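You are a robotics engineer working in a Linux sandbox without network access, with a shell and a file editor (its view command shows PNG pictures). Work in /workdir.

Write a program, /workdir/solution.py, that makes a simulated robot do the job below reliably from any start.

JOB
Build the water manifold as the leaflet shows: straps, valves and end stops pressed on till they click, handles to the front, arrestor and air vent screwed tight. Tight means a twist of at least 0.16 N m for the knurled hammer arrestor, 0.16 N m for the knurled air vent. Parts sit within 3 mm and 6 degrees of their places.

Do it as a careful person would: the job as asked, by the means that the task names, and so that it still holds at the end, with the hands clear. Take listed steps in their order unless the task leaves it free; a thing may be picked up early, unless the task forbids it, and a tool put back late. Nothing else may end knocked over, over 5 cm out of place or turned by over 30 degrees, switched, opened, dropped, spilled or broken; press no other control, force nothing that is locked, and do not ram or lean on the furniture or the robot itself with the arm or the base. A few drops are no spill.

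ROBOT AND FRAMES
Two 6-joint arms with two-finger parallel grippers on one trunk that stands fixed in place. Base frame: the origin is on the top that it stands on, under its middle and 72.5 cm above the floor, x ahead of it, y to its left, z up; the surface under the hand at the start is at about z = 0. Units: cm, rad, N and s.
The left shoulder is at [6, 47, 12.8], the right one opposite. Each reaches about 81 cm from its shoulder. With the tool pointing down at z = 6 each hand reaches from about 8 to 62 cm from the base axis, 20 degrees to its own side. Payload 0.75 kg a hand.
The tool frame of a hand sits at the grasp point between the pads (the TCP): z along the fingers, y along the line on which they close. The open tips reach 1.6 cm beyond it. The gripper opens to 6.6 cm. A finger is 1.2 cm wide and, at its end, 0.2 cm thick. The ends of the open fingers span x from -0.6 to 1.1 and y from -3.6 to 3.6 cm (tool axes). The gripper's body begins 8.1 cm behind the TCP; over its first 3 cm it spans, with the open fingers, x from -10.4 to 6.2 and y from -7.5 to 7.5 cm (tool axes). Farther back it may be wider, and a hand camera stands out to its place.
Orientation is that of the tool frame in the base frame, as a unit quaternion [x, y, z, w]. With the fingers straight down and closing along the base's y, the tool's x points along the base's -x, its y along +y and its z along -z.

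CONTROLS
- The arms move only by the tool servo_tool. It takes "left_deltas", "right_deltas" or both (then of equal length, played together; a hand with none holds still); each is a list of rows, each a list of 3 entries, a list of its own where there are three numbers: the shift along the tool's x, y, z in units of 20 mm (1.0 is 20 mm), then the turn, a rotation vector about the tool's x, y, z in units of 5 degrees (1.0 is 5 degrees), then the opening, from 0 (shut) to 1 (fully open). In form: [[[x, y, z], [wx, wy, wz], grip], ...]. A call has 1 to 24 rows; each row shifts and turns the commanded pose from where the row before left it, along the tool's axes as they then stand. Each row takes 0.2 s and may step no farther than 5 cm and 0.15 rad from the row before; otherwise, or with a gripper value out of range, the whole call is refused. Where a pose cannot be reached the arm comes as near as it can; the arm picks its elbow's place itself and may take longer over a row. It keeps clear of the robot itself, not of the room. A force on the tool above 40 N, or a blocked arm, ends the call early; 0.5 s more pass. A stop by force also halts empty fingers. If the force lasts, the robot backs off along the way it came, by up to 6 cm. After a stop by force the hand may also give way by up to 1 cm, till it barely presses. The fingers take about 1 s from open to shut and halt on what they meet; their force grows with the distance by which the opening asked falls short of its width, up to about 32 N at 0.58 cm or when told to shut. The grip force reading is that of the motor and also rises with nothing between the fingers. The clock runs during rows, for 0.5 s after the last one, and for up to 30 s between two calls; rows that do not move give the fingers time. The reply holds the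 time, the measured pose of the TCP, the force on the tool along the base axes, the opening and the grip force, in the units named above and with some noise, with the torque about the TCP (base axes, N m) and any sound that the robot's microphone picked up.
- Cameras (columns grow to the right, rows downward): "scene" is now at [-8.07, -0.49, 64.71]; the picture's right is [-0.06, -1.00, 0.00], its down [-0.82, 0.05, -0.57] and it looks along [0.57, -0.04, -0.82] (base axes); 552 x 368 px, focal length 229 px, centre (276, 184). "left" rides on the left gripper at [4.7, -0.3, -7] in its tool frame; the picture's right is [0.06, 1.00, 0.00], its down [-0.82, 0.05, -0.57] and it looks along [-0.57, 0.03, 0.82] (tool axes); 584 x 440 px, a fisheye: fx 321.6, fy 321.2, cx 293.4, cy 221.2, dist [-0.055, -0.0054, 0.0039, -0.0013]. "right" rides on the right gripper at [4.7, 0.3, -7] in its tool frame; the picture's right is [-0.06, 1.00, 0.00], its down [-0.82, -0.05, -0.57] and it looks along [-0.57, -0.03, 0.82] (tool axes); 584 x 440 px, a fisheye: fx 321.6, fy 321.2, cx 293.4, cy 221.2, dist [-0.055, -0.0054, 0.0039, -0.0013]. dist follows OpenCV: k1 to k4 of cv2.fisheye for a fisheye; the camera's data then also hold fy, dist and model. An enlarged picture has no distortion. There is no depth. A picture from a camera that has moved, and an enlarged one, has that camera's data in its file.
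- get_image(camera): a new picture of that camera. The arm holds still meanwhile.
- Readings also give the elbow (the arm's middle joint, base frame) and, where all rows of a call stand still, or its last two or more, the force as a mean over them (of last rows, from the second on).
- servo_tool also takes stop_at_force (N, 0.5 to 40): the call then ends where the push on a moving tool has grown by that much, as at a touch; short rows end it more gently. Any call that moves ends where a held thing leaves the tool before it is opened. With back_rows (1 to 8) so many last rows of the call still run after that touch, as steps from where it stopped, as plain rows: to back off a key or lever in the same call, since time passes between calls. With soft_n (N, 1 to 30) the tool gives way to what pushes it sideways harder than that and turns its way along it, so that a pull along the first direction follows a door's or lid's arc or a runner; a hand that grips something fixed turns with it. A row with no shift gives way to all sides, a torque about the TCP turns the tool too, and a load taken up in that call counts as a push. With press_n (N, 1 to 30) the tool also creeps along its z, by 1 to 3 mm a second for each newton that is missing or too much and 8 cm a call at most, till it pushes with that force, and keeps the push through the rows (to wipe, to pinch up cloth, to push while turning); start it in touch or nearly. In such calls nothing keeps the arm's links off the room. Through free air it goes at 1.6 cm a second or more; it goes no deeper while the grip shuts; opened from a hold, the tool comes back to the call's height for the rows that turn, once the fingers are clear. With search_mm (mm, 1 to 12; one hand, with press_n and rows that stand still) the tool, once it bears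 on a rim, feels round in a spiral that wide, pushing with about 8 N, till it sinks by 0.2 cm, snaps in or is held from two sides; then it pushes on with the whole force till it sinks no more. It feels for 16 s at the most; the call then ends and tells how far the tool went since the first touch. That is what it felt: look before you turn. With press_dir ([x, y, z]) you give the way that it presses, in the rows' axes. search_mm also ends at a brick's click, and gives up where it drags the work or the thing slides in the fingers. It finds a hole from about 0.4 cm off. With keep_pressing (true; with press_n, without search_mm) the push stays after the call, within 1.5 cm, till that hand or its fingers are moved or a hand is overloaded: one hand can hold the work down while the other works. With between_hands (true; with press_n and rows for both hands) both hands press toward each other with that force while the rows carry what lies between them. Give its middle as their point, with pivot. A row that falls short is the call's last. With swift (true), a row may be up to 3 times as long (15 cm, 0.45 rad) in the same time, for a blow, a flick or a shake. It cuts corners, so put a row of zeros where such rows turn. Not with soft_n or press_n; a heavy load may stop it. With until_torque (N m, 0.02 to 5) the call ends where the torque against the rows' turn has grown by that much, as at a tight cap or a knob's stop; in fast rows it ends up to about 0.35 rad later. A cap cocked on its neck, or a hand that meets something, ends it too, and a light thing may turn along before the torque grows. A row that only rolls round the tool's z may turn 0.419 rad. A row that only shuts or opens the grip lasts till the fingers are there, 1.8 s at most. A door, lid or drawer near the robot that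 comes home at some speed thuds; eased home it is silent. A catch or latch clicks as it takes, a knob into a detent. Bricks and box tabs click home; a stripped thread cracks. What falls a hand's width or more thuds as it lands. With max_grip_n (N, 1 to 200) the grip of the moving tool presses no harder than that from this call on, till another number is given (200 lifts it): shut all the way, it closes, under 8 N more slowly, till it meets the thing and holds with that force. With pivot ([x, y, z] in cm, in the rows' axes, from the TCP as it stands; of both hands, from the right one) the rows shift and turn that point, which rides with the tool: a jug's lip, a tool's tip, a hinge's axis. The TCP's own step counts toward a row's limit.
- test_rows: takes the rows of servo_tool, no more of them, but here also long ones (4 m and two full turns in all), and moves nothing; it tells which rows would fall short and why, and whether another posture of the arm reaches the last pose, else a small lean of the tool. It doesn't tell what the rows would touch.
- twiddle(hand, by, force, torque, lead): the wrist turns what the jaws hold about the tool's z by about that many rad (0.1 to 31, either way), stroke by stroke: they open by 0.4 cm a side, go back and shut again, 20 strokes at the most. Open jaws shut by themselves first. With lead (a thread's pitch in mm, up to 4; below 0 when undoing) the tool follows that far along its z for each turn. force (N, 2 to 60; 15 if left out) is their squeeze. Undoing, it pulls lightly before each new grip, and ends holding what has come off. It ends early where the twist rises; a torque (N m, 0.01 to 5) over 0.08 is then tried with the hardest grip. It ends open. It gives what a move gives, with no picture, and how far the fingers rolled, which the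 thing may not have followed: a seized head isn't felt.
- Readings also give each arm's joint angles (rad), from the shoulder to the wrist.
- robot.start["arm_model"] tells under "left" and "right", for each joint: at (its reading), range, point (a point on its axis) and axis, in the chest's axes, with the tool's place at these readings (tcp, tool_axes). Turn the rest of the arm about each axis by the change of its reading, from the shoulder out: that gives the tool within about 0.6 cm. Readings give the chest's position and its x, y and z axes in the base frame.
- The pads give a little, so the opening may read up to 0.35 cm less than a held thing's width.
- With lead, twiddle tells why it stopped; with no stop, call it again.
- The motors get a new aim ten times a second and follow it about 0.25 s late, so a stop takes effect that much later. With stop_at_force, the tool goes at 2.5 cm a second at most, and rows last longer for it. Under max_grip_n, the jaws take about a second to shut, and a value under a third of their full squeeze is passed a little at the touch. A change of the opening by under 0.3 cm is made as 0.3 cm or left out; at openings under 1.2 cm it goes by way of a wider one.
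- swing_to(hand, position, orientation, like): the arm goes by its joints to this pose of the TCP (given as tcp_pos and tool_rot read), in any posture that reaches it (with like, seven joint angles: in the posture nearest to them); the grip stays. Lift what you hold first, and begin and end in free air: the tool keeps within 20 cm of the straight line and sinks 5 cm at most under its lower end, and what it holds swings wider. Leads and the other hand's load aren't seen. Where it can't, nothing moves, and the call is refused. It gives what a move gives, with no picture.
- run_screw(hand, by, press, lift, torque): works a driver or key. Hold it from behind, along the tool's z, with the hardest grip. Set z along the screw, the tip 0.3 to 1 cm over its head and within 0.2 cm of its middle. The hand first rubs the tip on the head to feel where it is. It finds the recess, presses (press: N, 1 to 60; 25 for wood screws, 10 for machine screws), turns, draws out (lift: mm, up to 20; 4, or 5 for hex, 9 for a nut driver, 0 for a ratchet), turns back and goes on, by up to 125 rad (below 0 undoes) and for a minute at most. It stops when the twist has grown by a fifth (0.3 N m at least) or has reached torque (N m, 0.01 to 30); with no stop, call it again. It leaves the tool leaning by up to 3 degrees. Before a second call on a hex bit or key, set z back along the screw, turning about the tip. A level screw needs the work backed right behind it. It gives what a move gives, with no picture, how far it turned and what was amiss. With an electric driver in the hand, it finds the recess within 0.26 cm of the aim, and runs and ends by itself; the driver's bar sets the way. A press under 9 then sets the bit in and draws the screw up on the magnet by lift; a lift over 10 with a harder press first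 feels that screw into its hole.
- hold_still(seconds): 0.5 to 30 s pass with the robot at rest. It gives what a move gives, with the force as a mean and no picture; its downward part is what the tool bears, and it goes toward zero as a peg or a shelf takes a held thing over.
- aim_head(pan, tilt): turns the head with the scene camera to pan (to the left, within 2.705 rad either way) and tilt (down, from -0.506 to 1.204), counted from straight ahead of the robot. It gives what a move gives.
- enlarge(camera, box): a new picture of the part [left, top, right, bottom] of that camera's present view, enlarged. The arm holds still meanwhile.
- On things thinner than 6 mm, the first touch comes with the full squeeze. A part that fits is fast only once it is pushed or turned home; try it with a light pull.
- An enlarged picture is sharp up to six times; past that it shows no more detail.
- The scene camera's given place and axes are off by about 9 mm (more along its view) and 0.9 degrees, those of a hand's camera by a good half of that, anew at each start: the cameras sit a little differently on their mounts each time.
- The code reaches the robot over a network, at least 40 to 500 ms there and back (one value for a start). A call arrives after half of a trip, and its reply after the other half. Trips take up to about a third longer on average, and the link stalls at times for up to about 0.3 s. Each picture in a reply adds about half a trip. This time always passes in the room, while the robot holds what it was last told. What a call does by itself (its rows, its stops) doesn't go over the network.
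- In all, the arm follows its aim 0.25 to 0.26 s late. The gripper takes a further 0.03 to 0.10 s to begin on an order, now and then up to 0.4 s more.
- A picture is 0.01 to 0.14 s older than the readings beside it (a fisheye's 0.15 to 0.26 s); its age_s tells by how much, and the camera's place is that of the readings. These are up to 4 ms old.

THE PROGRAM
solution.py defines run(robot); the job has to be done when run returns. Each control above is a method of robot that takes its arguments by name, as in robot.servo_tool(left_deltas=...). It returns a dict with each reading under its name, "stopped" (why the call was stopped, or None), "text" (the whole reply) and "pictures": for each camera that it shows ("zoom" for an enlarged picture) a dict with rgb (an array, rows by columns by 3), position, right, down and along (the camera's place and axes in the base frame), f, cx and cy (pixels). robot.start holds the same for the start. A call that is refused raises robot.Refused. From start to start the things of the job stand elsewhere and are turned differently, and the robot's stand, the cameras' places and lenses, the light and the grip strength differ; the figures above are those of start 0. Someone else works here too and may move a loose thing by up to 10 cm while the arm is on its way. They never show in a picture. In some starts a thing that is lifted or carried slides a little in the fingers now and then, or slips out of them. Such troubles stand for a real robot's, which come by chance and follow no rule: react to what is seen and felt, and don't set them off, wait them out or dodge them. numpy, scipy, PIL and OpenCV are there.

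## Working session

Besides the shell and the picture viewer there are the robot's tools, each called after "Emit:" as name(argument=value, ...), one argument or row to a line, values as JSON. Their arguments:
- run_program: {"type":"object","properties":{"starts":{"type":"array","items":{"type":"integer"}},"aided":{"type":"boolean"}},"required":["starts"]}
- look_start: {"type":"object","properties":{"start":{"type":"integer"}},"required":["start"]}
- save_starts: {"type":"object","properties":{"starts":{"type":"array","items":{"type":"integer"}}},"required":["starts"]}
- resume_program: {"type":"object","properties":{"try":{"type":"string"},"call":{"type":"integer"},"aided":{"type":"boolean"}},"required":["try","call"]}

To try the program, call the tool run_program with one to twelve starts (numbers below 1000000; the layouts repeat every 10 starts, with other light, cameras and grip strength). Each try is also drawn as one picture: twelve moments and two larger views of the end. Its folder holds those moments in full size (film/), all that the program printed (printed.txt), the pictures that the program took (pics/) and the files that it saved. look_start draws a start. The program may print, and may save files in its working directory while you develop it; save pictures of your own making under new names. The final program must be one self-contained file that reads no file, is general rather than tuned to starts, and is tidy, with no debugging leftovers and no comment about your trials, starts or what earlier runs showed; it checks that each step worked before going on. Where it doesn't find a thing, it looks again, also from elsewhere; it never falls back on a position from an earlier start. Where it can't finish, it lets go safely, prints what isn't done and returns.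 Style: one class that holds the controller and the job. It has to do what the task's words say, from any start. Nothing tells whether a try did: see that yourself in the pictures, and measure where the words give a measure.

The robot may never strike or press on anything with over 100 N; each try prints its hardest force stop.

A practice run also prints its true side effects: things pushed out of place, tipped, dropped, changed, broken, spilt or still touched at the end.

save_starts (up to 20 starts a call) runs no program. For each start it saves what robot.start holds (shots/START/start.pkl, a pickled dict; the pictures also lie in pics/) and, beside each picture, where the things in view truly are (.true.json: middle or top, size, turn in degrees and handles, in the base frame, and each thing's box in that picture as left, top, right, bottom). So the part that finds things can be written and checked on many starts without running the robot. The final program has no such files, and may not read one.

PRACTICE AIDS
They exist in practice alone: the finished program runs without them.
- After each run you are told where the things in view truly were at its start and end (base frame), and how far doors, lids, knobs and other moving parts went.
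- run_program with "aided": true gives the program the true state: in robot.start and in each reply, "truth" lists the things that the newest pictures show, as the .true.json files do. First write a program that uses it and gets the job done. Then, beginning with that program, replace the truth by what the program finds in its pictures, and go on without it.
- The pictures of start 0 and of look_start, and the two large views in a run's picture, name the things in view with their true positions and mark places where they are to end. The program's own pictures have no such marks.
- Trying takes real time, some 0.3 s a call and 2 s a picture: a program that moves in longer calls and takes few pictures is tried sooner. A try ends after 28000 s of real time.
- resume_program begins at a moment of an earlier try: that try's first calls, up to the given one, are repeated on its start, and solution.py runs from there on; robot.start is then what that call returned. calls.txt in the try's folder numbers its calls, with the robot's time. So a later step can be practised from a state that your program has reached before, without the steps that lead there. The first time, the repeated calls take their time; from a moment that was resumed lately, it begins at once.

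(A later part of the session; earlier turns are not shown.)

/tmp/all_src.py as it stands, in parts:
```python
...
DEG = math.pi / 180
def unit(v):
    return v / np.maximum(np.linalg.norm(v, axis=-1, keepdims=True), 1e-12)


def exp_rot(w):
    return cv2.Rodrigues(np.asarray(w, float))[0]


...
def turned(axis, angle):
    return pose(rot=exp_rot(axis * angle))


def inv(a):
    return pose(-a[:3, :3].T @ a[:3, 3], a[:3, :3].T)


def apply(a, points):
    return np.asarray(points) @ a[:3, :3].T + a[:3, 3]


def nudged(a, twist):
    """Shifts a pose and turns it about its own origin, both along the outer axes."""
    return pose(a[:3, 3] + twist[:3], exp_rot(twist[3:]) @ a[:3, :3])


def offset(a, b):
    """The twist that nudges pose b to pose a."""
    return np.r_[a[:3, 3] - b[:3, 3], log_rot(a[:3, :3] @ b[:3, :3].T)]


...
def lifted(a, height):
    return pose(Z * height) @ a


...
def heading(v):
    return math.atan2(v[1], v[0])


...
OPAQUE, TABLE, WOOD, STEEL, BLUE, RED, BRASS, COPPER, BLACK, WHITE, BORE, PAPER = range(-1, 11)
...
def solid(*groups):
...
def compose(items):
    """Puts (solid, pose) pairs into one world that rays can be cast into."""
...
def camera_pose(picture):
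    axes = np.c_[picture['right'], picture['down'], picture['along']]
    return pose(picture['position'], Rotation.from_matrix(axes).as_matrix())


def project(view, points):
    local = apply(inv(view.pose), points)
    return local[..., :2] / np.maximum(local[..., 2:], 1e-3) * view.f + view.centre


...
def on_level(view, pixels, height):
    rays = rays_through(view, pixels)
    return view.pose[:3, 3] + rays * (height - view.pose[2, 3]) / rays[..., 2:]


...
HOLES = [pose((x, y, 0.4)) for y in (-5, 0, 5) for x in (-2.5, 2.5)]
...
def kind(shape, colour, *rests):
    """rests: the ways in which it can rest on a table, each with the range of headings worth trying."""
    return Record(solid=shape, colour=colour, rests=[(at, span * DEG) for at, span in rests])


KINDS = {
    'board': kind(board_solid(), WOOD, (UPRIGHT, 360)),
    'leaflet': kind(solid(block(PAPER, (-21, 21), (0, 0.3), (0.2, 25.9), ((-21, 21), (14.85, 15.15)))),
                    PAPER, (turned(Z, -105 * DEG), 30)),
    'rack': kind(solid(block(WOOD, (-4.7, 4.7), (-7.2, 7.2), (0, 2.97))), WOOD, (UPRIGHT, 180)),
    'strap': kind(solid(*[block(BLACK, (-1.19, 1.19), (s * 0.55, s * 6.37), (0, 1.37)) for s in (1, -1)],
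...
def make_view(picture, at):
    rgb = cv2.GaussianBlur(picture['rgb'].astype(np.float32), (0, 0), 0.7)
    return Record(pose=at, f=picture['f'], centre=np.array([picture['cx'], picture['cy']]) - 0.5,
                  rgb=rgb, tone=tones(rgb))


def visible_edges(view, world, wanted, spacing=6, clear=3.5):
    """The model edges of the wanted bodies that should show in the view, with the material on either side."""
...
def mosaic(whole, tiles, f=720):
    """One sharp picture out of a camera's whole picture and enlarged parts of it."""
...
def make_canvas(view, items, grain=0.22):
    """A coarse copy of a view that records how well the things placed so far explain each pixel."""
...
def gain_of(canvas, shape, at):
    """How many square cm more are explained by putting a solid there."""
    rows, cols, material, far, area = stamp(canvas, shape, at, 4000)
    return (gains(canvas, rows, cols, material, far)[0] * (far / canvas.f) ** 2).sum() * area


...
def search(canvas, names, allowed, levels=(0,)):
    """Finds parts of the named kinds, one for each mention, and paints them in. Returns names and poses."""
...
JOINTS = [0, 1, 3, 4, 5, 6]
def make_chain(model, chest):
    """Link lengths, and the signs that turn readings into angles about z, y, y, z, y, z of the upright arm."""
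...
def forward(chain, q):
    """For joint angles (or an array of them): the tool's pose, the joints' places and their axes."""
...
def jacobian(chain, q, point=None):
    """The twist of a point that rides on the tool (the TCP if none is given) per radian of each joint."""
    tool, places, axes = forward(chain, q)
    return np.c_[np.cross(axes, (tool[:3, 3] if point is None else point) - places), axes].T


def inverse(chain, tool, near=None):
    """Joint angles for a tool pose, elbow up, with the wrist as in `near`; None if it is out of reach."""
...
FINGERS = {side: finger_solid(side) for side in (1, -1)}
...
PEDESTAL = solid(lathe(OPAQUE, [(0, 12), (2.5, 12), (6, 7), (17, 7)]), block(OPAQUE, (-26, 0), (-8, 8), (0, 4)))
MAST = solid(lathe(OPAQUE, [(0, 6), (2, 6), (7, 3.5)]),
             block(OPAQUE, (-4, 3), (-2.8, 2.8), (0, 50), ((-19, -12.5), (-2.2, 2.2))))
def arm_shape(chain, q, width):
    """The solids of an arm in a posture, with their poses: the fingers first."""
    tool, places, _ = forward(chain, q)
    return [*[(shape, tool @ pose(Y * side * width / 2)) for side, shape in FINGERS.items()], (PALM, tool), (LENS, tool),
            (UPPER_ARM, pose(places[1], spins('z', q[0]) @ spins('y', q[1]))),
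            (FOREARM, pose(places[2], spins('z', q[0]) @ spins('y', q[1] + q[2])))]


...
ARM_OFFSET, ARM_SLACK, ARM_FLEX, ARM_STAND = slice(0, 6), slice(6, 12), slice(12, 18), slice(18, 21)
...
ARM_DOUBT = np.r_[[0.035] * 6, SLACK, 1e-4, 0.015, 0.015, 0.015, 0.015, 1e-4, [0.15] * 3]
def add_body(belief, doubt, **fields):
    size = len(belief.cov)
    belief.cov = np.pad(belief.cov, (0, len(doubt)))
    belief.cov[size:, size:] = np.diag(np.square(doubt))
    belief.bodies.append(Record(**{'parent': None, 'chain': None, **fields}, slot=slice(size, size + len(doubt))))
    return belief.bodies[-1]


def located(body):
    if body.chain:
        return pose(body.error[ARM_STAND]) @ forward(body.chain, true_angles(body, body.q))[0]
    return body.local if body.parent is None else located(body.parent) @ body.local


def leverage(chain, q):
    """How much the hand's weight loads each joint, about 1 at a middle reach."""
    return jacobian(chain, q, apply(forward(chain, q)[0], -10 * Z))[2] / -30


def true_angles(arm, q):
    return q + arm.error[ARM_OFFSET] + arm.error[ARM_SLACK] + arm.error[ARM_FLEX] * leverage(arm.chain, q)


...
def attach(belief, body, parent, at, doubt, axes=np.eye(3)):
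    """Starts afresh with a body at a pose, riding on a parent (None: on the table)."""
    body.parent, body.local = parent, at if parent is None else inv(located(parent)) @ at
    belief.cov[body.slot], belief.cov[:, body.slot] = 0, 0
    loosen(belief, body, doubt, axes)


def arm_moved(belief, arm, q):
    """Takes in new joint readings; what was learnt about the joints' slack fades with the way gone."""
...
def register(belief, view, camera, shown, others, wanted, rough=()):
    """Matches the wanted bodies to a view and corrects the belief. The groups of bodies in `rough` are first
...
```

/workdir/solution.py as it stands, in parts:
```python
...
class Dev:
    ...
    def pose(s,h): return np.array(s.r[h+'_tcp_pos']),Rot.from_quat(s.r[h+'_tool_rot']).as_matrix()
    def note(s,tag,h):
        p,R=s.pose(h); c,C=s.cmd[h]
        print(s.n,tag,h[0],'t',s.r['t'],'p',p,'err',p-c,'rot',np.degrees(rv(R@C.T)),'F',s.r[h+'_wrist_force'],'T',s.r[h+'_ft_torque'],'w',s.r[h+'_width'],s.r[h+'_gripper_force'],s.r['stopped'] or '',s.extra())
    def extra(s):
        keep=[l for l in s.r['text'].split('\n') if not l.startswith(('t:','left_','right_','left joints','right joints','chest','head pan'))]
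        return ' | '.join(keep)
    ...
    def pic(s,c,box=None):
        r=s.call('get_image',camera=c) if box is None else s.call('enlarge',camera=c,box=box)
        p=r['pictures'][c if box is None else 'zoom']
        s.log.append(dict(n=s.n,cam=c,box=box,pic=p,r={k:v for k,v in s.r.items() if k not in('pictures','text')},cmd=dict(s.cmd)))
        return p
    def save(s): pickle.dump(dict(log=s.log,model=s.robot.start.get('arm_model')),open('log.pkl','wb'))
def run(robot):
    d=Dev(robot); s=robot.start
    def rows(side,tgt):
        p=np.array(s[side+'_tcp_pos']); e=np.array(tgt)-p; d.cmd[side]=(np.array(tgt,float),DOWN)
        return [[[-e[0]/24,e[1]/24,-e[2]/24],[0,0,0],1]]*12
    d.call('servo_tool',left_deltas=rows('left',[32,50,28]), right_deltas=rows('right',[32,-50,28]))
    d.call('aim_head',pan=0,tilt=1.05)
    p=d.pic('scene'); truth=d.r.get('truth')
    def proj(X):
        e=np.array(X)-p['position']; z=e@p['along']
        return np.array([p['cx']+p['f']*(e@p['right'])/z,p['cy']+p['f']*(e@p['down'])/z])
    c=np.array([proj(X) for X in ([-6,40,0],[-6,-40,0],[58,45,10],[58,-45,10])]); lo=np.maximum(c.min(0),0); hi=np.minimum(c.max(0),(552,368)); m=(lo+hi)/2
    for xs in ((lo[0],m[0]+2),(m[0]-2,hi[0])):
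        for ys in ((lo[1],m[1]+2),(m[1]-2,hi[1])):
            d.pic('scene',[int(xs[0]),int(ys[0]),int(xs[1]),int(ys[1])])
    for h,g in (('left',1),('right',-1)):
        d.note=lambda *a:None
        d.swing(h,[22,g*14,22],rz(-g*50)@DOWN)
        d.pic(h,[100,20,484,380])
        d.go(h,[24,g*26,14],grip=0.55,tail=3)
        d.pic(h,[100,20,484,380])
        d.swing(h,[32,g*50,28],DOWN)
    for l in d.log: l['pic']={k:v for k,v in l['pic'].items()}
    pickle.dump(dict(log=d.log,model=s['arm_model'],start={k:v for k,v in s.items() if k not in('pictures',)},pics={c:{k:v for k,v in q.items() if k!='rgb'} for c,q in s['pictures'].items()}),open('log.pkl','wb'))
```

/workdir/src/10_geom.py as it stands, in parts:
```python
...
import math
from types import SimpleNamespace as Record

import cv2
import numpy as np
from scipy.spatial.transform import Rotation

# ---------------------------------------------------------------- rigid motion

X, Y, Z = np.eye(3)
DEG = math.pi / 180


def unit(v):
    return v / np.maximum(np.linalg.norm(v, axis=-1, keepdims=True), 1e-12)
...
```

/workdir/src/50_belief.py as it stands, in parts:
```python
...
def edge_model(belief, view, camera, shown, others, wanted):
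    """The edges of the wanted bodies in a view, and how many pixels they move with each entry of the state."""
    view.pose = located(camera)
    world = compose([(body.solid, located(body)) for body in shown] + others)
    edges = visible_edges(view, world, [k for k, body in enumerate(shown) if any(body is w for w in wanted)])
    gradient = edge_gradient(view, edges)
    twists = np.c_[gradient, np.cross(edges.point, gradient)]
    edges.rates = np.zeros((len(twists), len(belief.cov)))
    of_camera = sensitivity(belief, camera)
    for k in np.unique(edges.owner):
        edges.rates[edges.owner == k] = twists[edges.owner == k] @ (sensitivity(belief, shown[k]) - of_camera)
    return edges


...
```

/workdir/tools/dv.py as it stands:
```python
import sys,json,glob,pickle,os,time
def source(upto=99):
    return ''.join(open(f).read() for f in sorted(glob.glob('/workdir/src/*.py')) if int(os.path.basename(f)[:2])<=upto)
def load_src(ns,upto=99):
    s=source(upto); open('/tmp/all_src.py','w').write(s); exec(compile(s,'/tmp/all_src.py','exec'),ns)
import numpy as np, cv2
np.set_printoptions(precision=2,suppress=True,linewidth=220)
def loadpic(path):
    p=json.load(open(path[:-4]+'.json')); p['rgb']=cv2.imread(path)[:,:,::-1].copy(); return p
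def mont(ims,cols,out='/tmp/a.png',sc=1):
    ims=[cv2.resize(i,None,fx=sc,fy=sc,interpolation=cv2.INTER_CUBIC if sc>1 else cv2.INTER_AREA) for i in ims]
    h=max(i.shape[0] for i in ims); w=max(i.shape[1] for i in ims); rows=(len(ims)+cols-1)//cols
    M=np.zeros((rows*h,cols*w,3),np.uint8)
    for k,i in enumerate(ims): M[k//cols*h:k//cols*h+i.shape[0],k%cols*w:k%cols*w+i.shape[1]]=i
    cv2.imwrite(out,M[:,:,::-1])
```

```bash
cd /workdir && cat > src/55_plan.py <<'E'


# ---------------------------------------------------------------- reach and room

DOWN = pose(rot=np.diag([-1.0, 1, -1]))
OPEN = 6.6


def clearance(items, points):
    """The least room that solids made of blocks leave to some points and to the table."""
    world = compose(items)
    margin = np.where(world.material[:-1] == OPAQUE, 0.3, 0)
    room = world.blocks[..., 2].min(1) - margin
    low, high = world.blocks.min(1) - 2, world.blocks.max(1) + 2
    points = points[((points > low.min(0)) & (points < high.max(0))).all(1)]
    piece, point = np.nonzero(((points > low[:, None]) & (points < high[:, None])).all(2))
    gaps = (np.einsum('kfc,kc->kf', world.normal[piece], points[point]) - world.level[piece]).max(1)
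    return min(room.min(), (gaps - margin[piece]).min(initial=2))


def enclosure(shape):
    return Record(blocks=shape.bounds[None], cones=np.zeros((0, 9)), materials=np.array([BLACK]))


def ease(chain, q):
    """How far a posture keeps from the joints' limits and from a straight elbow or wrist (rad)."""
    if q is None:
        return -1.0
    return min((q - chain.limits[:, 0]).min(), (chain.limits[:, 1] - q).min(), q[2] - 0.4, q[4] - 0.2)


def raised(chain, q, height):
    """A posture with the hand so much higher, and as much nearer to the shoulder as that takes."""
    tool = forward(chain, q)[0]
    inward = unit((chain.shoulder - tool[:3, 3]) * (1, 1, 0))
    for way in np.arange(0, 2 * height, 0.5):
        found = inverse(chain, pose(Z * height + inward * way) @ tool)
        if ease(chain, found) >= min(ease(chain, q), 0.05):
            return found
    return q


def paced(chain, postures, stride):
    """Postures along a way, one for each row: `stride` cm apart, and closer at both ends."""
    postures = np.array(postures)
    fine = np.concatenate([np.linspace(a, b, 12, endpoint=False) for a, b in zip(postures, postures[1:])] + [postures[-1:]])
    tools = forward(chain, fine)[0]
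    gone = np.r_[0, np.cumsum([max(np.linalg.norm(twist[:3]) / stride, np.linalg.norm(twist[3:]) / 0.11, 1e-6)
                               for twist in map(offset, tools[1:], tools)])]
    count = int(gone[-1]) + 3
    speeds = np.minimum(np.minimum(np.arange(1, count + 1) / 2, np.arange(count, 0, -1) / 3), 1)
    marks = np.cumsum(speeds) / speeds.sum() * gone[-1]
    return np.array([np.interp(marks, gone, joint) for joint in fine.T]).T


def grasp_pose(height, yaw, tilt, depth):
    """The tool's pose in a part's frame: the part's axis passes between the pads, `depth` beyond the TCP."""
    return pose(Z * height) @ turned(Z, yaw) @ turned(Y, -tilt) @ DOWN @ pose((-0.3, 0, -depth))
E
cat > src/60_control.py <<'E'


# ---------------------------------------------------------------- the controller and the job

ON_TABLE = np.array([1, 1, 0.02, 0.004, 0.004, 0.15])
WIDE = (100, 0, 484, 330)


class Setback(Exception):
    """A step did not go as planned and has to be taken anew."""


class ManifoldBuilder:
    def __init__(self, robot):
        self.robot = robot
        self.belief = Record(cov=np.zeros((0, 0)), bodies=[])
        self.parts = []
        self.left, self.right = self.arms = [self.new_arm(side, robot.start) for side in ('left', 'right')]
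        self.fixtures = [(MAST, pose())] + [(PEDESTAL, pose(arm.chain.shoulder * (1, 1, 0))) for arm in self.arms]
        self.head = add_body(self.belief, np.zeros(6), local=pose())
        self.scene = add_body(self.belief, [0.5, 0.5, 0.9] + [0.012] * 3, name='scene', parent=self.head, local=pose())
        self.take_in(robot.start)

    def new_arm(self, side, start):
        chain = make_chain(start['arm_model'][side], np.array(start['chest position']))
        q = np.array(start[f'{side}_joint angles'])[JOINTS] * chain.sign
        arm = add_body(self.belief, ARM_DOUBT, side=side, chain=chain, q=q, error=np.zeros(len(ARM_DOUBT)),
                       grip=OPEN, load=None, command=None, play=np.zeros((2, 6)))
        mount = inv(forward(chain, q)[0]) @ camera_pose(start['pictures'][side])
        arm.camera = add_body(self.belief, [0.35] * 3 + [0.006] * 3, name=side, parent=arm, local=mount)
        arm.fingers = [add_body(self.belief, [], name='finger', parent=arm, local=pose(), solid=shape)
                       for shape in FINGERS.values()]
        return arm

    # ------------------------------------------------------------ moving

    def call(self, control, **arguments):
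        reply = getattr(self.robot, control)(**arguments)
        if 't' in reply:
            self.take_in(reply)
        return reply

    def take_in(self, reading):
        for arm in self.arms:
            q = np.array(reading[f'{arm.side}_joint angles'])[JOINTS] * arm.chain.sign
            rates = jacobian(arm.chain, q)[:3]
            finer = reading[f'{arm.side}_tcp_pos'] - forward(arm.chain, q)[0][:3, 3]
            arm_moved(self.belief, arm, q + rates.T @ np.linalg.solve(rates @ rates.T + 100 * np.eye(3), finer))
            arm.width, arm.force = reading[f'{arm.side}_width'], np.array(reading[f'{arm.side}_wrist_force'])
            for finger, side in zip(arm.fingers, FINGERS):
                finger.local = pose(Y * side * arm.width / 2)

    def posture(self, arm, tool):
        """The true joint angles for a tool pose, or None."""
        return inverse(arm.chain, pose(-arm.error[ARM_STAND]) @ tool)

    def as_read(self, arm, q):
        return q - (true_angles(arm, 2 * q - true_angles(arm, q)) - (2 * q - true_angles(arm, q)))

    def lead(self, arm, q, direction):
        """How far the command must lead each joint, against weight and friction, to move it in a direction."""
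        load = leverage(arm.chain, q) * (0, 1, 1, 0, 0, 0)
        friction = np.maximum(0.005 + np.abs(load) * (0, 0.006, 0.003, 0, 0, 0) + arm.play[1], 0.002)
        return arm.play[0] - 0.011 * load + direction * friction

    def anchor(self, arm):
        """Makes the commanded pose known again, in free air."""
        aim = arm.q + self.lead(arm, arm.q, 0)
        arm.command = forward(arm.chain, aim)[0]
        self.call('swing_to', hand=arm.side, position=arm.command[:3, 3].tolist(),
                  orientation=Rotation.from_matrix(arm.command[:3, :3]).as_quat().tolist(),
                  like=np.insert(aim * arm.chain.sign, 2, 0).tolist())

    def send(self, arm, commands, **options):
        """Plays commanded poses as rows. Returns the last reply."""
        rows = []
        for command in commands:
            step = offset(inv(arm.command) @ command, pose())
            count = int(max(np.linalg.norm(step[:3]) / 4.5, np.linalg.norm(step[3:]) / 0.145)) + 1
            for k in range(count):
                shift = exp_rot(-step[3:] * k / count) @ step[:3] / count
                rows.append([(shift / 2).tolist(), (step[3:] / count / (5 * DEG)).tolist(), arm.grip / OPEN])
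            arm.command = command
        for first in range(0, len(rows), 24):
            reply = self.call('servo_tool', **{f'{arm.side}_deltas': rows[first:first + 24]}, **options)
            if reply['stopped']:
                arm.command = forward(arm.chain, arm.q + self.lead(arm, arm.q, 0))[0]
                break
        return reply

    def follow(self, arm, postures, **options):
        """Takes the arm through true postures, allowing for the play of its joints and learning it."""
        at, commands = arm.q, []
        for q in postures:
            q = self.as_read(arm, q)
            moving = np.abs(q - at) > 0.0007
            direction = np.sign(q - at) * moving
            at = np.where(moving, q, at)
            commands.append(forward(arm.chain, at + self.lead(arm, at, direction))[0])
        reply = self.send(arm, commands, **options)
        if not reply['stopped']:
            missed = np.clip(at - arm.q, -0.02, 0.02) * moving
            arm.play += [0.65 * missed, 0.3 * missed * direction]
        return reply

    def settle(self, arm, tool, within=0.05, point=(0, 0, 0)):
        """Corrects the arm until a point that rides on the tool is where that tool pose would put it."""
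        for _ in range(6):
            if np.linalg.norm(apply(located(arm), point) - apply(tool, point)) < within:
                break
            self.follow(arm, [self.posture(arm, tool)])

    def glide(self, arm, tool, stride=1.5, **options):
        """Moves the hand along a straight line."""
        start = located(arm)
        way = offset(tool, start)
        postures = [self.posture(arm, nudged(start, way * k)) for k in np.linspace(0, 1, 5)]
        if any(q is None for q in postures):
            raise Setback('out of reach')
        return self.follow(arm, paced(arm.chain, postures, stride), **options)

    def obstacles(self, *without):
        things = [(part.solid, located(part)) for part in self.parts if not any(part is other for other in without)]
        return np.concatenate([apply(at, shape.skin) for shape, at in things + self.fixtures])

    def room(self, arm, q, width, points, load=None):
        """The clearance of the hand and forearm in a posture, and of the part that it carries."""
        items = arm_shape(arm.chain, q, width)
        del items[-2]
        if load:
            items.append((enclosure(load.solid), items[2][1] @ load.local))
        return clearance(items, points)

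    def travel(self, arm, tool):
        """Takes the hand to a pose, as high over the things on the table as need be."""
        start, goal = true_angles(arm, arm.q), self.posture(arm, tool)
        if goal is None:
            raise Setback('out of reach')
        points, best = self.obstacles(arm.load), (-np.inf, None)
        width = arm.width if arm.load else max(arm.width, arm.grip)
        ends = [self.room(arm, q, width, points, arm.load) for q in (start, goal)]
        for height in (0, 3, 6, 10, 15, 21):
            way = paced(arm.chain, [start, raised(arm.chain, start, height), raised(arm.chain, goal, height), goal], 1.5)
            steps = np.arange(len(way))
            needed = np.minimum(1.9, np.minimum(ends[0] + 0.25 * steps, ends[1] + 0.25 * steps[::-1]) - 0.3)
            spare = min(self.room(arm, q, width, points, arm.load) - need for q, need in zip(way, needed))
            best = max(best, (spare, way), key=lambda item: item[0])
            if spare >= 0:
                break
        if self.follow(arm, paced(arm.chain, [start, *best[1]], 3.5))['stopped']:
            raise Setback('the arm was stopped on its way')

    def set_grip(self, arm, width, **options):
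        arm.grip = float(np.clip(width, 0, OPEN))
        return self.send(arm, [arm.command] * 3, **options)

    def park(self, arm):
        self.travel(arm, pose((32, math.copysign(50, arm.chain.shoulder[1]), 28)) @ DOWN)
E
cat > src/70_sense.py <<'E'

    # ------------------------------------------------------------ looking

    def picture(self, camera, box=None):
        if box is None:
            return self.call('get_image', camera=camera)['pictures'][camera]
        return self.call('enlarge', camera=camera, box=[int(v) for v in box])['pictures']['zoom']

    def hiding(self, camera):
        """The parts of the robot that may stand in a camera's way."""
        return self.fixtures + [(shape, pose(arm.error[ARM_STAND]) @ at) for arm in self.arms if arm.camera is not camera
                                for shape, at in arm_shape(arm.chain, true_angles(arm, arm.q), arm.width)]

    def match(self, view, camera, rough=()):
        """Brings the belief into line with a view; notes for each part how much shows and how well it matched."""
        shown = self.parts + (camera.parent.fingers if camera.parent.chain else [])
        wanted = [body for body in shown if body.name != 'leaflet' or camera is self.scene]
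        counts, shares = register(self.belief, view, camera, shown, self.hiding(camera), wanted, rough)
        for body, count, share in zip(shown, counts, shares):
            body.seen, body.fit = count, share
        view.pose = located(camera)
        return view

    def look(self, arm, box=WIDE, rough=()):
        return self.match(make_view(self.picture(arm.side, box), pose()), arm.camera, rough)

    def box_around(self, arm, point, radius):
        """The part of a hand camera's fisheye picture that shows a ball."""
        lens = self.robot.start['pictures'][arm.side]
        local = apply(inv(located(arm.camera)), point)
        angle = math.acos(unit(local)[2])
        centre = np.array([lens['cx'], lens['cy']]) + unit(local[:2]) * lens['f'] * angle * (1 - 0.055 * angle ** 2)
        half = np.clip(lens['f'] * radius / np.linalg.norm(local), 50, 190)
        centre = np.clip(centre, half, np.array(lens['rgb'].shape[1::-1]) - half)
        return (*(centre - half), *(centre + half))

    def panorama(self):
        """A sharp view of the whole work area from the head."""
        whole = self.picture('scene')
        self.head.local = camera_pose(whole)
        corners = project(make_view(whole, self.head.local), [(-6, 40, 0), (-6, -40, 0), (58, 45, 10), (58, -45, 10)])
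        low, high = np.maximum(corners.min(0), 0), np.minimum(corners.max(0), whole['rgb'].shape[1::-1])
        spans = [((a, (a + b) / 2 + 2), ((a + b) / 2 - 2, b)) for a, b in zip(low, high)]
        tiles = [self.picture('scene', (xs[0], ys[0], xs[1], ys[1])) for xs, ys in itertools.product(*spans)]
        return make_view(mosaic(whole, tiles), located(self.scene))

    def add_part(self, name, at, parent=None, doubt=ON_TABLE):
        part = add_body(self.belief, np.zeros(6), name=name, kind=KINDS[name], solid=KINDS[name].solid, local=at)
        attach(self.belief, part, parent, at, doubt)
        self.parts.append(part)
        return part

    def survey(self):
        view = self.panorama()
        small = ['blue valve'] * 4 + ['red valve', 'strap', 'end stop'] * 2 + ['arrestor', 'vent']
        for names in (['board'], ['blue bar', 'red bar', 'rack'], ['leaflet'], small):
            canvas = make_canvas(view, self.hiding(self.scene) + [(part.solid, located(part)) for part in self.parts])
            ground = on_level(canvas, np.stack(np.meshgrid(*map(np.arange, canvas.depth.shape[1::-1])), -1), 2)
            far, wide = (100, 25) if names == ['leaflet'] else (62, 52)
            allowed = (ground[..., 0] > -10) & (ground[..., 0] < far) & (np.abs(ground[..., 1]) < wide)
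            for name, at, _ in search(canvas, names, allowed):
                part = self.add_part(name, at, doubt=ON_TABLE * (0.5 if names is small else 1.5))
                if name == 'rack':
                    for hole in HOLES:
                        pipe = max(('blue pipe', 'red pipe'), key=lambda pipe: gain_of(canvas, KINDS[pipe].solid, at @ hole))
                        self.add_part(pipe, at @ hole, part, (0.05, 0.05, 0.02, 0.01, 0.01, 0))
            self.match(view, self.scene)

    def calibrate(self, arm):
        """Lets a hand's camera see the table from two places, which shows how the arm's readings are off."""
        side = math.copysign(1, arm.chain.shoulder[1])
        arm.grip = OPEN
        self.travel(arm, pose((22, side * 14, 23)) @ turned(Z, -side * 50 * DEG) @ DOWN)
        self.look(arm, rough=[arm.fingers, self.parts])
        arm.grip = 3.6
        self.travel(arm, pose((24, side * 26, 18)) @ turned(Z, -side * 20 * DEG) @ turned(Y, -20 * DEG) @ DOWN)
        self.look(arm)
        self.park(arm)

    def prepare(self):
        for arm in self.arms:
            self.anchor(arm)
            self.park(arm)
        self.call('aim_head', pan=0, tilt=1.05)
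        self.survey()
        for arm in self.arms:
            self.calibrate(arm)
E
cat > tools/devclass.py <<'E'


# ======== DEV
import pickle, time, zlib, base64, sys
np.set_printoptions(precision=2, suppress=True, linewidth=220)
def overlay(view,items,wanted=None,spacing=4,col=(255,0,255)):
    w=compose(items); e=visible_edges(view,w,list(range(len(items))) if wanted is None else wanted,spacing,1.0)
    im=np.clip(view.rgb*1.25,0,255).astype(np.uint8)
    q=np.round(project(view,e.point)).astype(int); im[q[:,1],q[:,0]]=col
    return im
def tw(t): return np.r_[t[:3],t[3:]/DEG]
class Dev(ManifoldBuilder):
    n=0; t=0; chatty=False; truth=None
    def say(s,*a): print(f'[{s.n} {s.t:.0f}s]',*a)
    def call(s,control,**k):
        r=super().call(control,**k); s.n+=1; s.t=r.get('t',s.t); s.truth=r.get('truth',s.truth)
        if 't' in r:
            s.r={a:b for a,b in r.items() if a!='pictures'}
            keep=' | '.join(l for l in r['text'].split('\n') if not l.startswith(('t:','left_','right_','left joints','right joints','chest','head pan')))
            if r['stopped'] or keep.strip() and not keep.startswith('All'): s.say('  >',control,r['stopped'] or '',keep[:400])
        return r
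    def match(s,view,camera,*a,**k):
        t0=time.process_time(); v=super().match(view,camera,*a,**k)
        shown=s.parts+(camera.parent.fingers if camera.parent.chain else [])
        im=overlay(v,[(b.solid,located(b)) for b in shown]+s.hiding(camera),list(range(len(shown))))
        cv2.imwrite(f'ov_{s.n:04d}_{camera.name}.jpg',im[:,:,::-1],[cv2.IMWRITE_JPEG_QUALITY,92])
        if s.chatty: s.say('  look',camera.name,'f',round(v.f),' '.join(f'{b.name.replace(" ","_")}:{b.seen:.0f}/{b.fit:.2f}' for b in shown if b.seen>8 and (b.fit<0.6 or b.parent in s.arms and b.name!='finger')))
        return v
    def checkpoint(s,tag):
        d={a:b for a,b in s.__dict__.items() if a!='robot'}
        for p in s.parts: p.solid=p.kind=None
        d['lens']={c:{a:(b if a!='rgb' else np.zeros(b.shape[:2]+(0,))) for a,b in p.items()} for c,p in s.robot.start['pictures'].items()}
        pickle.dump(d,open(f'cp_{tag}.pkl','wb'))
        for p in s.parts: p.kind=KINDS[p.name]; p.solid=p.kind.solid
        s.say('CHECKPOINT',tag,'call',s.n)
    @classmethod
    def restore(cls,robot,blob):
        s=cls.__new__(cls); s.__dict__.update(pickle.loads(zlib.decompress(base64.b64decode(blob)))); s.robot=robot
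        for p in s.parts: p.kind=KINDS[p.name]; p.solid=p.kind.solid
        for a in s.arms:
            for f,sh in zip(a.fingers,FINGERS.values()): f.solid=sh
        robot.start['pictures']=s.lens
        return s
    def part(s,name,k=0): return [p for p in s.parts if p.name==name][k]
    def state(s,tag,arm,ref=None):
        s.say(tag,arm.side,'tcp',located(arm)[:3,3],'' if ref is None else ('off',tw(offset(located(arm),ref)).round(2).tolist()),'F',arm.force,'T',s.r[arm.side+'_ft_torque'],'w',arm.width,s.r[arm.side+'_gripper_force'])
E
cat > tools/build.py <<'E'
"""build.py [experiment.py [checkpoint.pkl]] -> solution.py"""
import sys,zlib,base64; sys.path.insert(0,'/workdir/tools')
from dv import source
s=source()
if len(sys.argv)>1:
    s=s.split('\ndef run(robot)')[0]+open('/workdir/tools/devclass.py').read()
    if len(sys.argv)>2: s+='\nBLOB='+repr(base64.b64encode(zlib.compress(open(sys.argv[2],'rb').read())))+'\n'
    s+=open(sys.argv[1]).read()
compile(s,'solution.py','exec'); open('/workdir/solution.py','w').write(s); print(len(s.splitlines()),'lines')
E
mkdir -p exp && cat > exp/e1.py <<'E'
def run(robot):
    s=Dev(robot); s.chatty=True
    s.prepare()
    for p in s.parts: print(p.name,located(p)[:3,3],round(heading(located(p)[:3,0])/DEG),end='; ')
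    print()
    for a in s.arms: print(a.side,a.error[:6]/DEG,a.play*1e3)
    s.checkpoint('ready')
E
python3 tools/build.py exp/e1.py
```

```text
1219 lines
```

Emit:
run_program(
  starts=[0],
  aided=true,
)

```text
start 0: the program crashed; ended at 51 s after 17 calls; force stops 0; side effects: none; picture: runs/010_start0/film.png
truly, at the start (base frame, cm): blue manifold bar middle [51.1, -7.0, 2.4], turned -90.0 degrees; blue pex pipe middle [43.0, 32.7, 4.9], turned -90.0 degrees; blue pex pipe middle [48.0, 32.7, 4.9], turned -90.0 degrees; blue pex pipe middle [53.0, 32.8, 4.9], turned -90.0 degrees; blue pex pipe middle [43.0, 27.7, 4.9], turned -90.0 degrees; red manifold bar middle [44.5, 1.5, 2.4], turned -87.0 degrees; red pex pipe middle [48.0, 27.7, 4.9], turned -90.0 degrees; red pex pipe middle [53.0, 27.8, 4.9], turned -90.0 degrees; blue shut-off valve middle [19.9, 21.1, 3.1], turned -82.0 degrees; blue shut-off valve middle [25.6, 27.8, 3.1], turned -75.0 degrees; blue shut-off valve middle [16.6, 26.7, 3.1], turned -68.0 degrees; blue shut-off valve middle [32.9, 25.1, 3.1], turned -98.0 degrees; knurled hammer arrestor middle [41.7, -25.2, 5.4], turned -74.0 degrees; red shut-off valve middle [17.1, -17.0, 3.1], turned -81.0 degrees; red shut-off valve middle [23.1, -31.4, 3.1], turned -83.0 degrees; brass end stop middle [23.3, -24.1, 1.5], turned -93.0 degrees
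truly, at the end (base frame, cm): blue manifold bar middle [51.1, -7.0, 2.4], turned -90.0 degrees; blue pex pipe middle [43.0, 32.7, 4.9], turned -90.0 degrees; blue pex pipe middle [48.0, 32.7, 4.9], turned -90.0 degrees; blue pex pipe middle [53.0, 32.8, 4.9], turned -90.0 degrees; blue pex pipe middle [43.0, 27.7, 4.9], turned -90.0 degrees; red manifold bar middle [44.5, 1.5, 2.4], turned -87.0 degrees; red pex pipe middle [48.0, 27.7, 4.9], turned -90.0 degrees; red pex pipe middle [53.0, 27.8, 4.9], turned -90.0 degrees; blue shut-off valve middle [19.9, 21.1, 3.1], turned -82.0 degrees; blue shut-off valve middle [25.6, 27.8, 3.1], turned -75.0 degrees; blue shut-off valve middle [16.6, 26.7, 3.1], turned -68.0 degrees; blue shut-off valve middle [32.9, 25.1, 3.1], turned -98.0 degrees; knurled hammer arrestor middle [41.7, -25.2, 5.4], turned -74.0 degrees; red shut-off valve middle [17.1, -17.0, 3.1], turned -81.0 degrees; red shut-off valve middle [23.1, -31.4, 3.1], turned -83.0 degrees; brass end stop middle [23.3, -24.1, 1.5], turned -93.0 degrees
[10 10s]   look scene f 720 
[10 10s]   look scene f 720 
[10 10s]   look scene f 720 
[10 10s]   look scene f 720 
[12 40s]   look left f 310 
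[14 44s]   look left f 310 
Traceback (most recent call last):
  File "solution.py", line 1215, in run
    s.prepare()
    ~~~~~~~~~^^
  File "solution.py", line 1166, in prepare
    self.calibrate(arm)
    ~~~~~~~~~~~~~~^^^^^
  File "solution.py", line 1153, in calibrate
    self.look(arm, rough=[arm.fingers, self.parts])
    ~~~~~~~~~^^^^^^^^^^^^^^^^^^^^^^^^^^^^^^^^^^^^^^
  File "solution.py", line 1104, in look
    return self.match(make_view(self.picture(arm.side, box), pose()), arm.camera, rough)
           ~~~~~~~~~~^^^^^^^^^^^^^^^^^^^^^^^^^^^^^^^^^^^^^^^^^^^^^^^^^^^^^^^^^^^^^^^^^^^
  File "solution.py", line 1193, in match
    if s.chatty: s.say('  look',camera.name,'f',round(v.f),' '.join(f'{b.name.replace(" ","_")}:{b.seen:.0f}/{b.fit:.2f}' for b in shown if b.seen>8 and (b.fit<0.6 or b.parent in s.arms and b.name!='finger')))
                                                           ~~~~~~~~^^^^^^^^^^^^^^^^^^^^^^^^^^^^^^^^^^^^^^^^^^^^^^^^^^^^^^^^^^^^^^^^^^^^^^^^^^^^^^^^^^^^^^^^^^^^^^^^^^^^^^^^^^^^^^^^^^^^^^^^^^^^^^^^^^^^^^^^^^^^^
  File "solution.py", line 1193, in <genexpr>
    if s.chatty: s.say('  look',camera.name,'f',round(v.f),' '.join(f'{b.name.replace(" ","_")}:{b.seen:.0f}/{b.fit:.2f}' for b in shown if b.seen>8 and (b.fit<0.6 or b.parent in s.arms and b.name!='finger')))
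                                                                                                                                                                       ^^^^^^^^^^^^^^^^^^
ValueError: The truth value of an array with more than one element is ambiguous. Use a.any() or a.all()
```

```bash
cd /workdir && python3 - <<'E'
p='src/10_geom.py'; s=open(p).read()
s=s.replace("from types import SimpleNamespace as Record\n","from types import SimpleNamespace\n")
s=s.replace("""from scipy.spatial.transform import Rotation

# ---""","""from scipy.spatial.transform import Rotation


class Record(SimpleNamespace):
    \"\"\"Named fields, compared by identity.\"\"\"
    __eq__, __ne__, __hash__ = object.__eq__, object.__ne__, object.__hash__


# ---""")
open(p,'w').write(s)
p='src/50_belief.py'; s=open(p).read()
s=s.replace("if any(body is w for w in wanted)]","if body in wanted]")
open(p,'w').write(s)
p='src/60_control.py'; s=open(p).read()
s=s.replace("if not any(part is other for other in without)]","if part not in without]")
open(p,'w').write(s)
E
python3 tools/build.py exp/e1.py
```

```text
1225 lines
```

Emit:
run_program(
  starts=[0],
  aided=true,
)

```text
start 0: the program crashed; ended at 57 s after 20 calls; force stops 0; side effects: none; picture: runs/011_start0/film.png
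truly, at the start (base frame, cm): blue manifold bar middle [51.1, -7.0, 2.4], turned -90.0 degrees; blue pex pipe middle [43.0, 32.7, 4.9], turned -90.0 degrees; blue pex pipe middle [48.0, 32.7, 4.9], turned -90.0 degrees; blue pex pipe middle [53.0, 32.8, 4.9], turned -90.0 degrees; blue pex pipe middle [43.0, 27.7, 4.9], turned -90.0 degrees; red manifold bar middle [44.5, 1.5, 2.4], turned -87.0 degrees; red pex pipe middle [48.0, 27.7, 4.9], turned -90.0 degrees; red pex pipe middle [53.0, 27.8, 4.9], turned -90.0 degrees; blue shut-off valve middle [19.9, 21.1, 3.1], turned -82.0 degrees; blue shut-off valve middle [25.6, 27.8, 3.1], turned -75.0 degrees; blue shut-off valve middle [16.6, 26.7, 3.1], turned -68.0 degrees; blue shut-off valve middle [32.9, 25.1, 3.1], turned -98.0 degrees; knurled hammer arrestor middle [41.7, -25.2, 5.4], turned -74.0 degrees; red shut-off valve middle [17.1, -17.0, 3.1], turned -81.0 degrees; red shut-off valve middle [23.1, -31.4, 3.1], turned -83.0 degrees; brass end stop middle [23.3, -24.1, 1.5], turned -93.0 degrees
truly, at the end (base frame, cm): blue manifold bar middle [51.1, -7.0, 2.4], turned -90.0 degrees; blue pex pipe middle [43.0, 32.7, 4.9], turned -90.0 degrees; blue pex pipe middle [48.0, 32.7, 4.9], turned -90.0 degrees; blue pex pipe middle [53.0, 32.8, 4.9], turned -90.0 degrees; blue pex pipe middle [43.0, 27.7, 4.9], turned -90.0 degrees; red manifold bar middle [44.5, 1.5, 2.4], turned -87.0 degrees; red pex pipe middle [48.0, 27.7, 4.9], turned -90.0 degrees; red pex pipe middle [53.0, 27.8, 4.9], turned -90.0 degrees; blue shut-off valve middle [19.9, 21.1, 3.1], turned -82.0 degrees; blue shut-off valve middle [25.6, 27.8, 3.1], turned -75.0 degrees; blue shut-off valve middle [16.6, 26.7, 3.1], turned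 -68.0 degrees; blue shut-off valve middle [32.9, 25.1, 3.1], turned -98.0 degrees; knurled hammer arrestor middle [41.7, -25.2, 5.4], turned -74.0 degrees; red shut-off valve middle [17.1, -17.0, 3.1], turned -81.0 degrees; red shut-off valve middle [23.1, -31.4, 3.1], turned -83.0 degrees; brass end stop middle [23.3, -24.1, 1.5], turned -93.0 degrees
[10 10s]   look scene f 720 
[10 10s]   look scene f 720 
[10 10s]   look scene f 720 
[10 10s]   look scene f 720 
[12 40s]   look left f 310 
[14 43s]   look left f 310 
[17 50s]   look right f 310 
[19 54s]   look right f 310 
board [31.63 -0.58  0.04] -91; blue bar [50.69 -7.84 -0.  ] -91; red bar [44.07  0.77 -0.  ] -87; rack [47.94 29.49 -0.01] 89; red pipe [52.92 26.94  0.4 ] 89; blue pipe [52.97 31.94  0.39] 89; red pipe [47.92 26.99  0.4 ] 89; blue pipe [47.96 31.99  0.39] 89; blue pipe [42.92 27.03  0.39] 89; blue pipe [42.97 32.03  0.39] 89; leaflet [56.35  0.27 -0.01] -92; strap [ 33.87 -39.15  -0.  ] 75; strap [37.   38.96 -0.  ] 100; arrestor [ 41.02 -25.92  -0.  ] 0; red valve [ 23.02 -31.89  -0.  ] -84; blue valve [33.54 24.48  0.  ] -100; blue valve [26.15 27.54 -0.  ] -76; blue valve [17.12 26.59 -0.  ] -69; blue valve [20.43 20.84 -0.  ] -82; red valve [ 17.16 -17.37  -0.  ] -82; end stop [ 22.55 -24.64  -0.  ] 0; end stop [ 31.39 -26.34  -0.  ] 0; vent [ 40.15 -32.71  -0.  ] 0; 
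left [ 0.04 -0.22  0.1  -2.39 -1.05 -0.45] [[-0.58  0.92  4.26  4.33 -5.08 -8.2 ]
 [-1.65 -2.32  1.42  0.38 -4.46  2.95]]
right [-0.11 -1.55  0.57  0.88  0.92 -2.54] [[-2.15 -1.67  5.7  -0.86 -6.04 -0.83]
 [-0.24 -3.74  0.21 -0.36 -1.21  0.09]]
Traceback (most recent call last):
  File "solution.py", line 1225, in run
    s.checkpoint('ready')
    ~~~~~~~~~~~~^^^^^^^^^
  File "solution.py", line 1205, in checkpoint
    pickle.dump(d,open(f'cp_{tag}.pkl','wb'))
    ~~~~~~~~~~~^^^^^^^^^^^^^^^^^^^^^^^^^^^^^^
_pickle.PicklingError: Can't pickle <class '<run_path>.Record'>: import of module '<run_path>' failed
```

```bash
cd /workdir && python3 - <<'E'
p='tools/devclass.py'; s=open(p).read()
s=s.replace("def overlay(","import types\nsys.modules['devrec']=types.ModuleType('devrec'); sys.modules['devrec'].Record=Record; Record.__module__='devrec'\ndef overlay(",1)
open(p,'w').write(s)
E
cat >> src/55_plan.py <<'E'


def handling(width, heights, entry, yaws=24, turns=24, tilts=(20, 10, 30, 0, 40, -10, 50, -20, 55, 60)):
    """How to hold a kind of part: at which heights and tilts (the best first), in how many directions around it,
    in how many of these it looks the same, and how deep it goes onto its seat."""
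    return Record(width=width, heights=heights, entry=entry, yaws=yaws, turns=turns, tilts=tilts)


HANDLING = {'bar': handling(2.56, (2.1,), 1.2, 2, 1, (0, 10, 20, -10, 30, -20, 40, -30)),
            'strap': handling(2.38, (1.5,), 1.3, 2, 2, (10, 0, 20, -10, 30, -20, 40)),
            'vent': handling(3.56, (4.2,), 1.4), 'arrestor': handling(2.66, (7.5, 6), 1.4),
            'valve': handling(2.68, (4.4, 5.3, 6), 2.2, turns=1), 'stop': handling(2.66, (1.8, 2.4), 2.2),
            'pipe': handling(1.54, (5.5, 7, 8), 2.2)}


def handling_of(part):
    return HANDLING[part.name.split()[-1]]
E
cat > src/80_job.py <<'E'

    # ------------------------------------------------------------ planning

    def awkwardness(self, arm, tool, width, points, lift):
        """How hard it is for a hand to work at a pose, to lift it and to draw back from it; inf if it cannot."""
        postures = [self.posture(arm, at) for at in (tool, lifted(tool, lift), tool @ pose(-Z * 5))]
        least = min(ease(arm.chain, q) for q in postures)
        if least < 0.03:
            return np.inf
        room = self.room(arm, postures[0], width, points)
        if room < 0.15:
            return np.inf
        room = min(room + 0.3, *(self.room(arm, q, width, points) for q in postures[1:]))
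        if room < 0.15:
            return np.inf
        return 4 * max(0.3 - least, 0) + 2 * max(0.9 - room, 0) + 0.1 * abs(postures[0][3]) + 0.05 * abs(postures[0][5])

    def plan(self, part, start, goal, tilts=None):
        """The best arm and grasp for taking a part from one pose to another, or to one that looks the same."""
        how, best = handling_of(part), Record(cost=np.inf)
        around = self.obstacles(part)
        points = [np.r_[around, apply(at, part.solid.skin)] for at in (start, goal)]
        if abs(start[2, 2]) < 0.5 and part.name == 'strap':
            how = handling(1.37, (0.68,), how.entry)
        step = 2 * math.pi / how.yaws
        options = [(0.12 * k + 0.3 * n + 0.8 * (depth > 0.5), tilt * DEG, height, depth)
                   for k, tilt in enumerate(tilts or how.tilts) for n, height in enumerate(how.heights) for depth in (0.3, 1)]
        for (price, tilt, height, depth), arm in itertools.product(sorted(options), self.arms):
            if price >= best.cost:
                break
            grasps = [grasp_pose(height, k * step, tilt, depth) for k in range(how.yaws)]
            taking = [self.awkwardness(arm, start @ grasp, how.width + 1.4, points[0], 3.5) for grasp in grasps]
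            if min(taking) == np.inf:
                continue
            giving = [self.awkwardness(arm, goal @ grasp, how.width + 0.8, points[1], how.entry + 2) for grasp in grasps]
            for k, turn in itertools.product(range(how.yaws), range(0, how.yaws, how.yaws // how.turns)):
                cost = price + taking[k] + giving[(k + turn) % how.yaws]
                if cost < best.cost:
                    best = Record(cost=cost, arm=arm, grasp=grasps[k], turn=turned(Z, turn * step),
                                  info=(arm.side, round(tilt / DEG), height, depth, k, turn))
        return best

    # ------------------------------------------------------------ handling

    def pick(self, arm, part, grasp):
        how = handling_of(part)
        arm.grip = min(how.width + 1.8, OPEN)
        self.travel(arm, located(part) @ grasp @ pose(-Z * 5))
        self.look(arm)
        self.glide(arm, located(part) @ grasp)
        self.look(arm)
        self.settle(arm, located(part) @ grasp, 0.12)
        self.set_grip(arm, 0)
        self.send(arm, [arm.command] * 2)
        tool = located(arm)
        held = inv(tool) @ located(part)
        centred = pose(-Y * apply(held, Z * (grasp[2, 3]))[1]) @ held
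        attach(self.belief, part, arm, tool @ centred, (0.12, 0.05, 0.12, 0.012, 0.035, 0.02), tool[:3, :3])
        arm.load = part
        self.glide(arm, lifted(tool, 3.5))
        self.look(arm)

    def carry_pose(self, arm, at):
        """The tool pose that would put the held part at a pose."""
        return at @ inv(arm.load.local)
E
cat > exp/e2.py <<'E'
def run(robot):
    s=Dev(robot); s.chatty=True
    s.prepare()
    s.checkpoint('ready')
    board=s.part('board'); bar=s.part('red bar')
    seat=pose((0,-BAR_ROW,2.8))
    t0=time.process_time(); P=s.plan(bar,located(bar),located(board)@seat); s.say(P.cost,P.info,time.process_time()-t0); arm=P.arm
    s.pick(arm,bar,P.grasp); s.state('lifted',arm); print(tw(offset(inv(bar.local),P.grasp)))
    goal=lambda h: s.carry_pose(arm,lifted(located(board)@seat,h))
    s.travel(arm,goal(5)); s.state('hover',arm,goal(5))
    s.look(arm); s.state('looked',arm,goal(5))
    s.glide(arm,goal(1.7)); s.state('low',arm,goal(1.7))
    s.look(arm); s.state('looked',arm,goal(1.7))
    for k in range(4):
        s.follow(arm,[s.posture(arm,goal(1.7))]); s.state('fix',arm,goal(1.7))
    s.look(arm,(0,0,584,440)); s.state('looked',arm,goal(1.7))
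    s.match(s.panorama(),s.scene); s.state('scene',arm,goal(1.7))
    print(arm.play*1e3)
    s.checkpoint('low')
E
python3 tools/build.py exp/e2.py
```

```text
1321 lines
```

Emit:
run_program(
  starts=[0],
  aided=true,
)

```text
start 0: the program ran to its end; ended at 80 s after 42 calls; force stops 0; side effects: manifold hot is still touched; picture: runs/012_start0/film.png
truly, at the start (base frame, cm): blue manifold bar middle [51.1, -7.0, 2.4], turned -90.0 degrees; blue pex pipe middle [43.0, 32.7, 4.9], turned -90.0 degrees; blue pex pipe middle [48.0, 32.7, 4.9], turned -90.0 degrees; blue pex pipe middle [53.0, 32.8, 4.9], turned -90.0 degrees; blue pex pipe middle [43.0, 27.7, 4.9], turned -90.0 degrees; red manifold bar middle [44.5, 1.5, 2.4], turned -87.0 degrees; red pex pipe middle [48.0, 27.7, 4.9], turned -90.0 degrees; red pex pipe middle [53.0, 27.8, 4.9], turned -90.0 degrees; blue shut-off valve middle [19.9, 21.1, 3.1], turned -82.0 degrees; blue shut-off valve middle [25.6, 27.8, 3.1], turned -75.0 degrees; blue shut-off valve middle [16.6, 26.7, 3.1], turned -68.0 degrees; blue shut-off valve middle [32.9, 25.1, 3.1], turned -98.0 degrees; knurled hammer arrestor middle [41.7, -25.2, 5.4], turned -74.0 degrees; red shut-off valve middle [17.1, -17.0, 3.1], turned -81.0 degrees; red shut-off valve middle [23.1, -31.4, 3.1], turned -83.0 degrees; brass end stop middle [23.3, -24.1, 1.5], turned -93.0 degrees
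truly, at the end (base frame, cm): blue manifold bar middle [51.1, -7.0, 2.4], turned -90.0 degrees; blue pex pipe middle [43.0, 32.7, 4.9], turned -90.0 degrees; blue pex pipe middle [48.0, 32.7, 4.9], turned -90.0 degrees; blue pex pipe middle [53.0, 32.8, 4.9], turned -90.0 degrees; red manifold bar middle [27.9, -0.1, 7.0], turned -90.0 degrees; red pex pipe middle [53.0, 27.8, 4.9], turned -90.0 degrees; blue shut-off valve middle [19.9, 21.1, 3.1], turned -82.0 degrees; blue shut-off valve middle [25.6, 27.8, 3.1], turned -75.0 degrees; blue shut-off valve middle [16.6, 26.7, 3.1], turned -68.0 degrees; blue shut-off valve middle [32.9, 25.1, 3.1], turned -98.0 degrees; knurled hammer arrestor middle [41.7, -25.2, 5.4], turned -74.0 degrees; red shut-off valve middle [17.1, -17.0, 3.1], turned -81.0 degrees; red shut-off valve middle [23.1, -31.4, 3.1], turned -83.0 degrees; brass end stop middle [23.3, -24.1, 1.5], turned -93.0 degrees; brass end stop middle [32.1, -25.7, 1.5], turned -99.0 degrees; knurled air vent middle [41.0, -32.0, 3.7], turned -103.0 degrees
[10 10s]   look scene f 720 
[10 10s]   look scene f 720 
[10 10s]   look scene f 720 
[10 10s]   look scene f 720 
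[12 42s]   look left f 310 
[14 45s]   look left f 310 
[17 52s]   look right f 310 
[19 55s]   look right f 310 
[20 58s] CHECKPOINT ready call 20
[20 58s] 0.8279918793971262 ('left', 10, 2.1, 0.3, 0, 0) 0.20360593699999896
[22 64s]   look left f 310 
[24 66s]   look left f 310 blue_bar:114/0.57
[28 70s]   look left f 310 blue_bar:115/0.53 red_bar:396/0.76 finger:35/0.48
[28 70s] lifted left tcp [44.04  0.67  4.42]  F [ 3.3 -3.7 -4.2] T [-0.04, -0.02, -0.03] w 2.55 32.0
[-0.13  0.02 -0.5  -0.65  0.88  0.07]
[29 73s] hover left tcp [27.22 -0.55  9.54] ('off', [-0.28, 0.23, -0.25, 0.4, 0.0, -0.28]) F [ 0.4 -1.3 -2. ] T [0.07, 0.0, 0.04] w 2.55 32.1
[30 73s]   look left f 310 red_bar:357/0.77
[30 73s] looked left tcp [27.21 -0.6   9.63] ('off', [-0.27, 0.18, -0.17, 0.22, -0.14, -0.35]) F [ 0.4 -1.3 -2. ] T [0.07, 0.0, 0.04] w 2.55 32.1
[31 75s] low left tcp [27.62 -1.    6.68] ('off', [0.13, -0.22, 0.18, -0.18, 0.08, -0.22]) F [ 0.8 -0.7 -1.1] T [0.04, 0.02, 0.01] w 2.55 32.2
[32 75s]   look left f 310 red_bar:377/0.78
[32 75s] looked left tcp [27.59 -1.04  6.7 ] ('off', [0.1, -0.27, 0.2, -0.25, 0.03, -0.15]) F [ 0.8 -0.7 -1.1] T [0.04, 0.02, 0.01] w 2.55 32.2
[33 77s] fix left tcp [27.59 -0.66  6.44] ('off', [0.1, 0.11, -0.06, 0.09, -0.36, -0.14]) F [ 2.5 -5.1 -3.9] T [0.03, 0.01, -0.02] w 2.55 31.6
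[34 77s] fix left tcp [27.34 -0.65  6.49] ('off', [-0.15, 0.13, -0.01, 0.05, 0.43, 0.18]) F [-1.6  3.2 -3.2] T [0.03, -0.05, 0.01] w 2.55 31.7
[35 78s] fix left tcp [27.54 -0.71  6.56] ('off', [0.05, 0.06, 0.06, 0.05, -0.13, -0.09]) F [-2.7  4.4 -3.6] T [0.06, 0.02, 0.03] w 2.55 31.5
[36 79s] fix left tcp [27.49 -0.79  6.53] ('off', [-0.0, -0.02, 0.03, 0.07, 0.09, 0.03]) F [-2.3  5.9 -3.8] T [0.0, -0.01, -0.05] w 2.55 32.3
[37 79s]   look left f 136 red_bar:116/0.74
[37 79s] looked left tcp [27.52 -0.78  6.5 ] ('off', [0.03, -0.02, 0.0, 0.1, 0.06, -0.01]) F [-2.3  5.9 -3.8] T [0.0, -0.01, -0.05] w 2.55 32.3
[42 79s]   look scene f 720 red_bar:154/0.82
[42 79s] scene left tcp [27.52 -0.79  6.51] ('off', [0.03, -0.03, 0.0, 0.12, 0.05, -0.05]) F [-2.3  5.9 -3.8] T [0.0, -0.01, -0.05] w 2.55 32.3
[[  0.4  -11.7   -2.    -2.36  -1.73  -0.07]
 [  0.16   0.42  -1.55  -4.27  -9.22   0.04]]
[42 79s] CHECKPOINT low call 42
```

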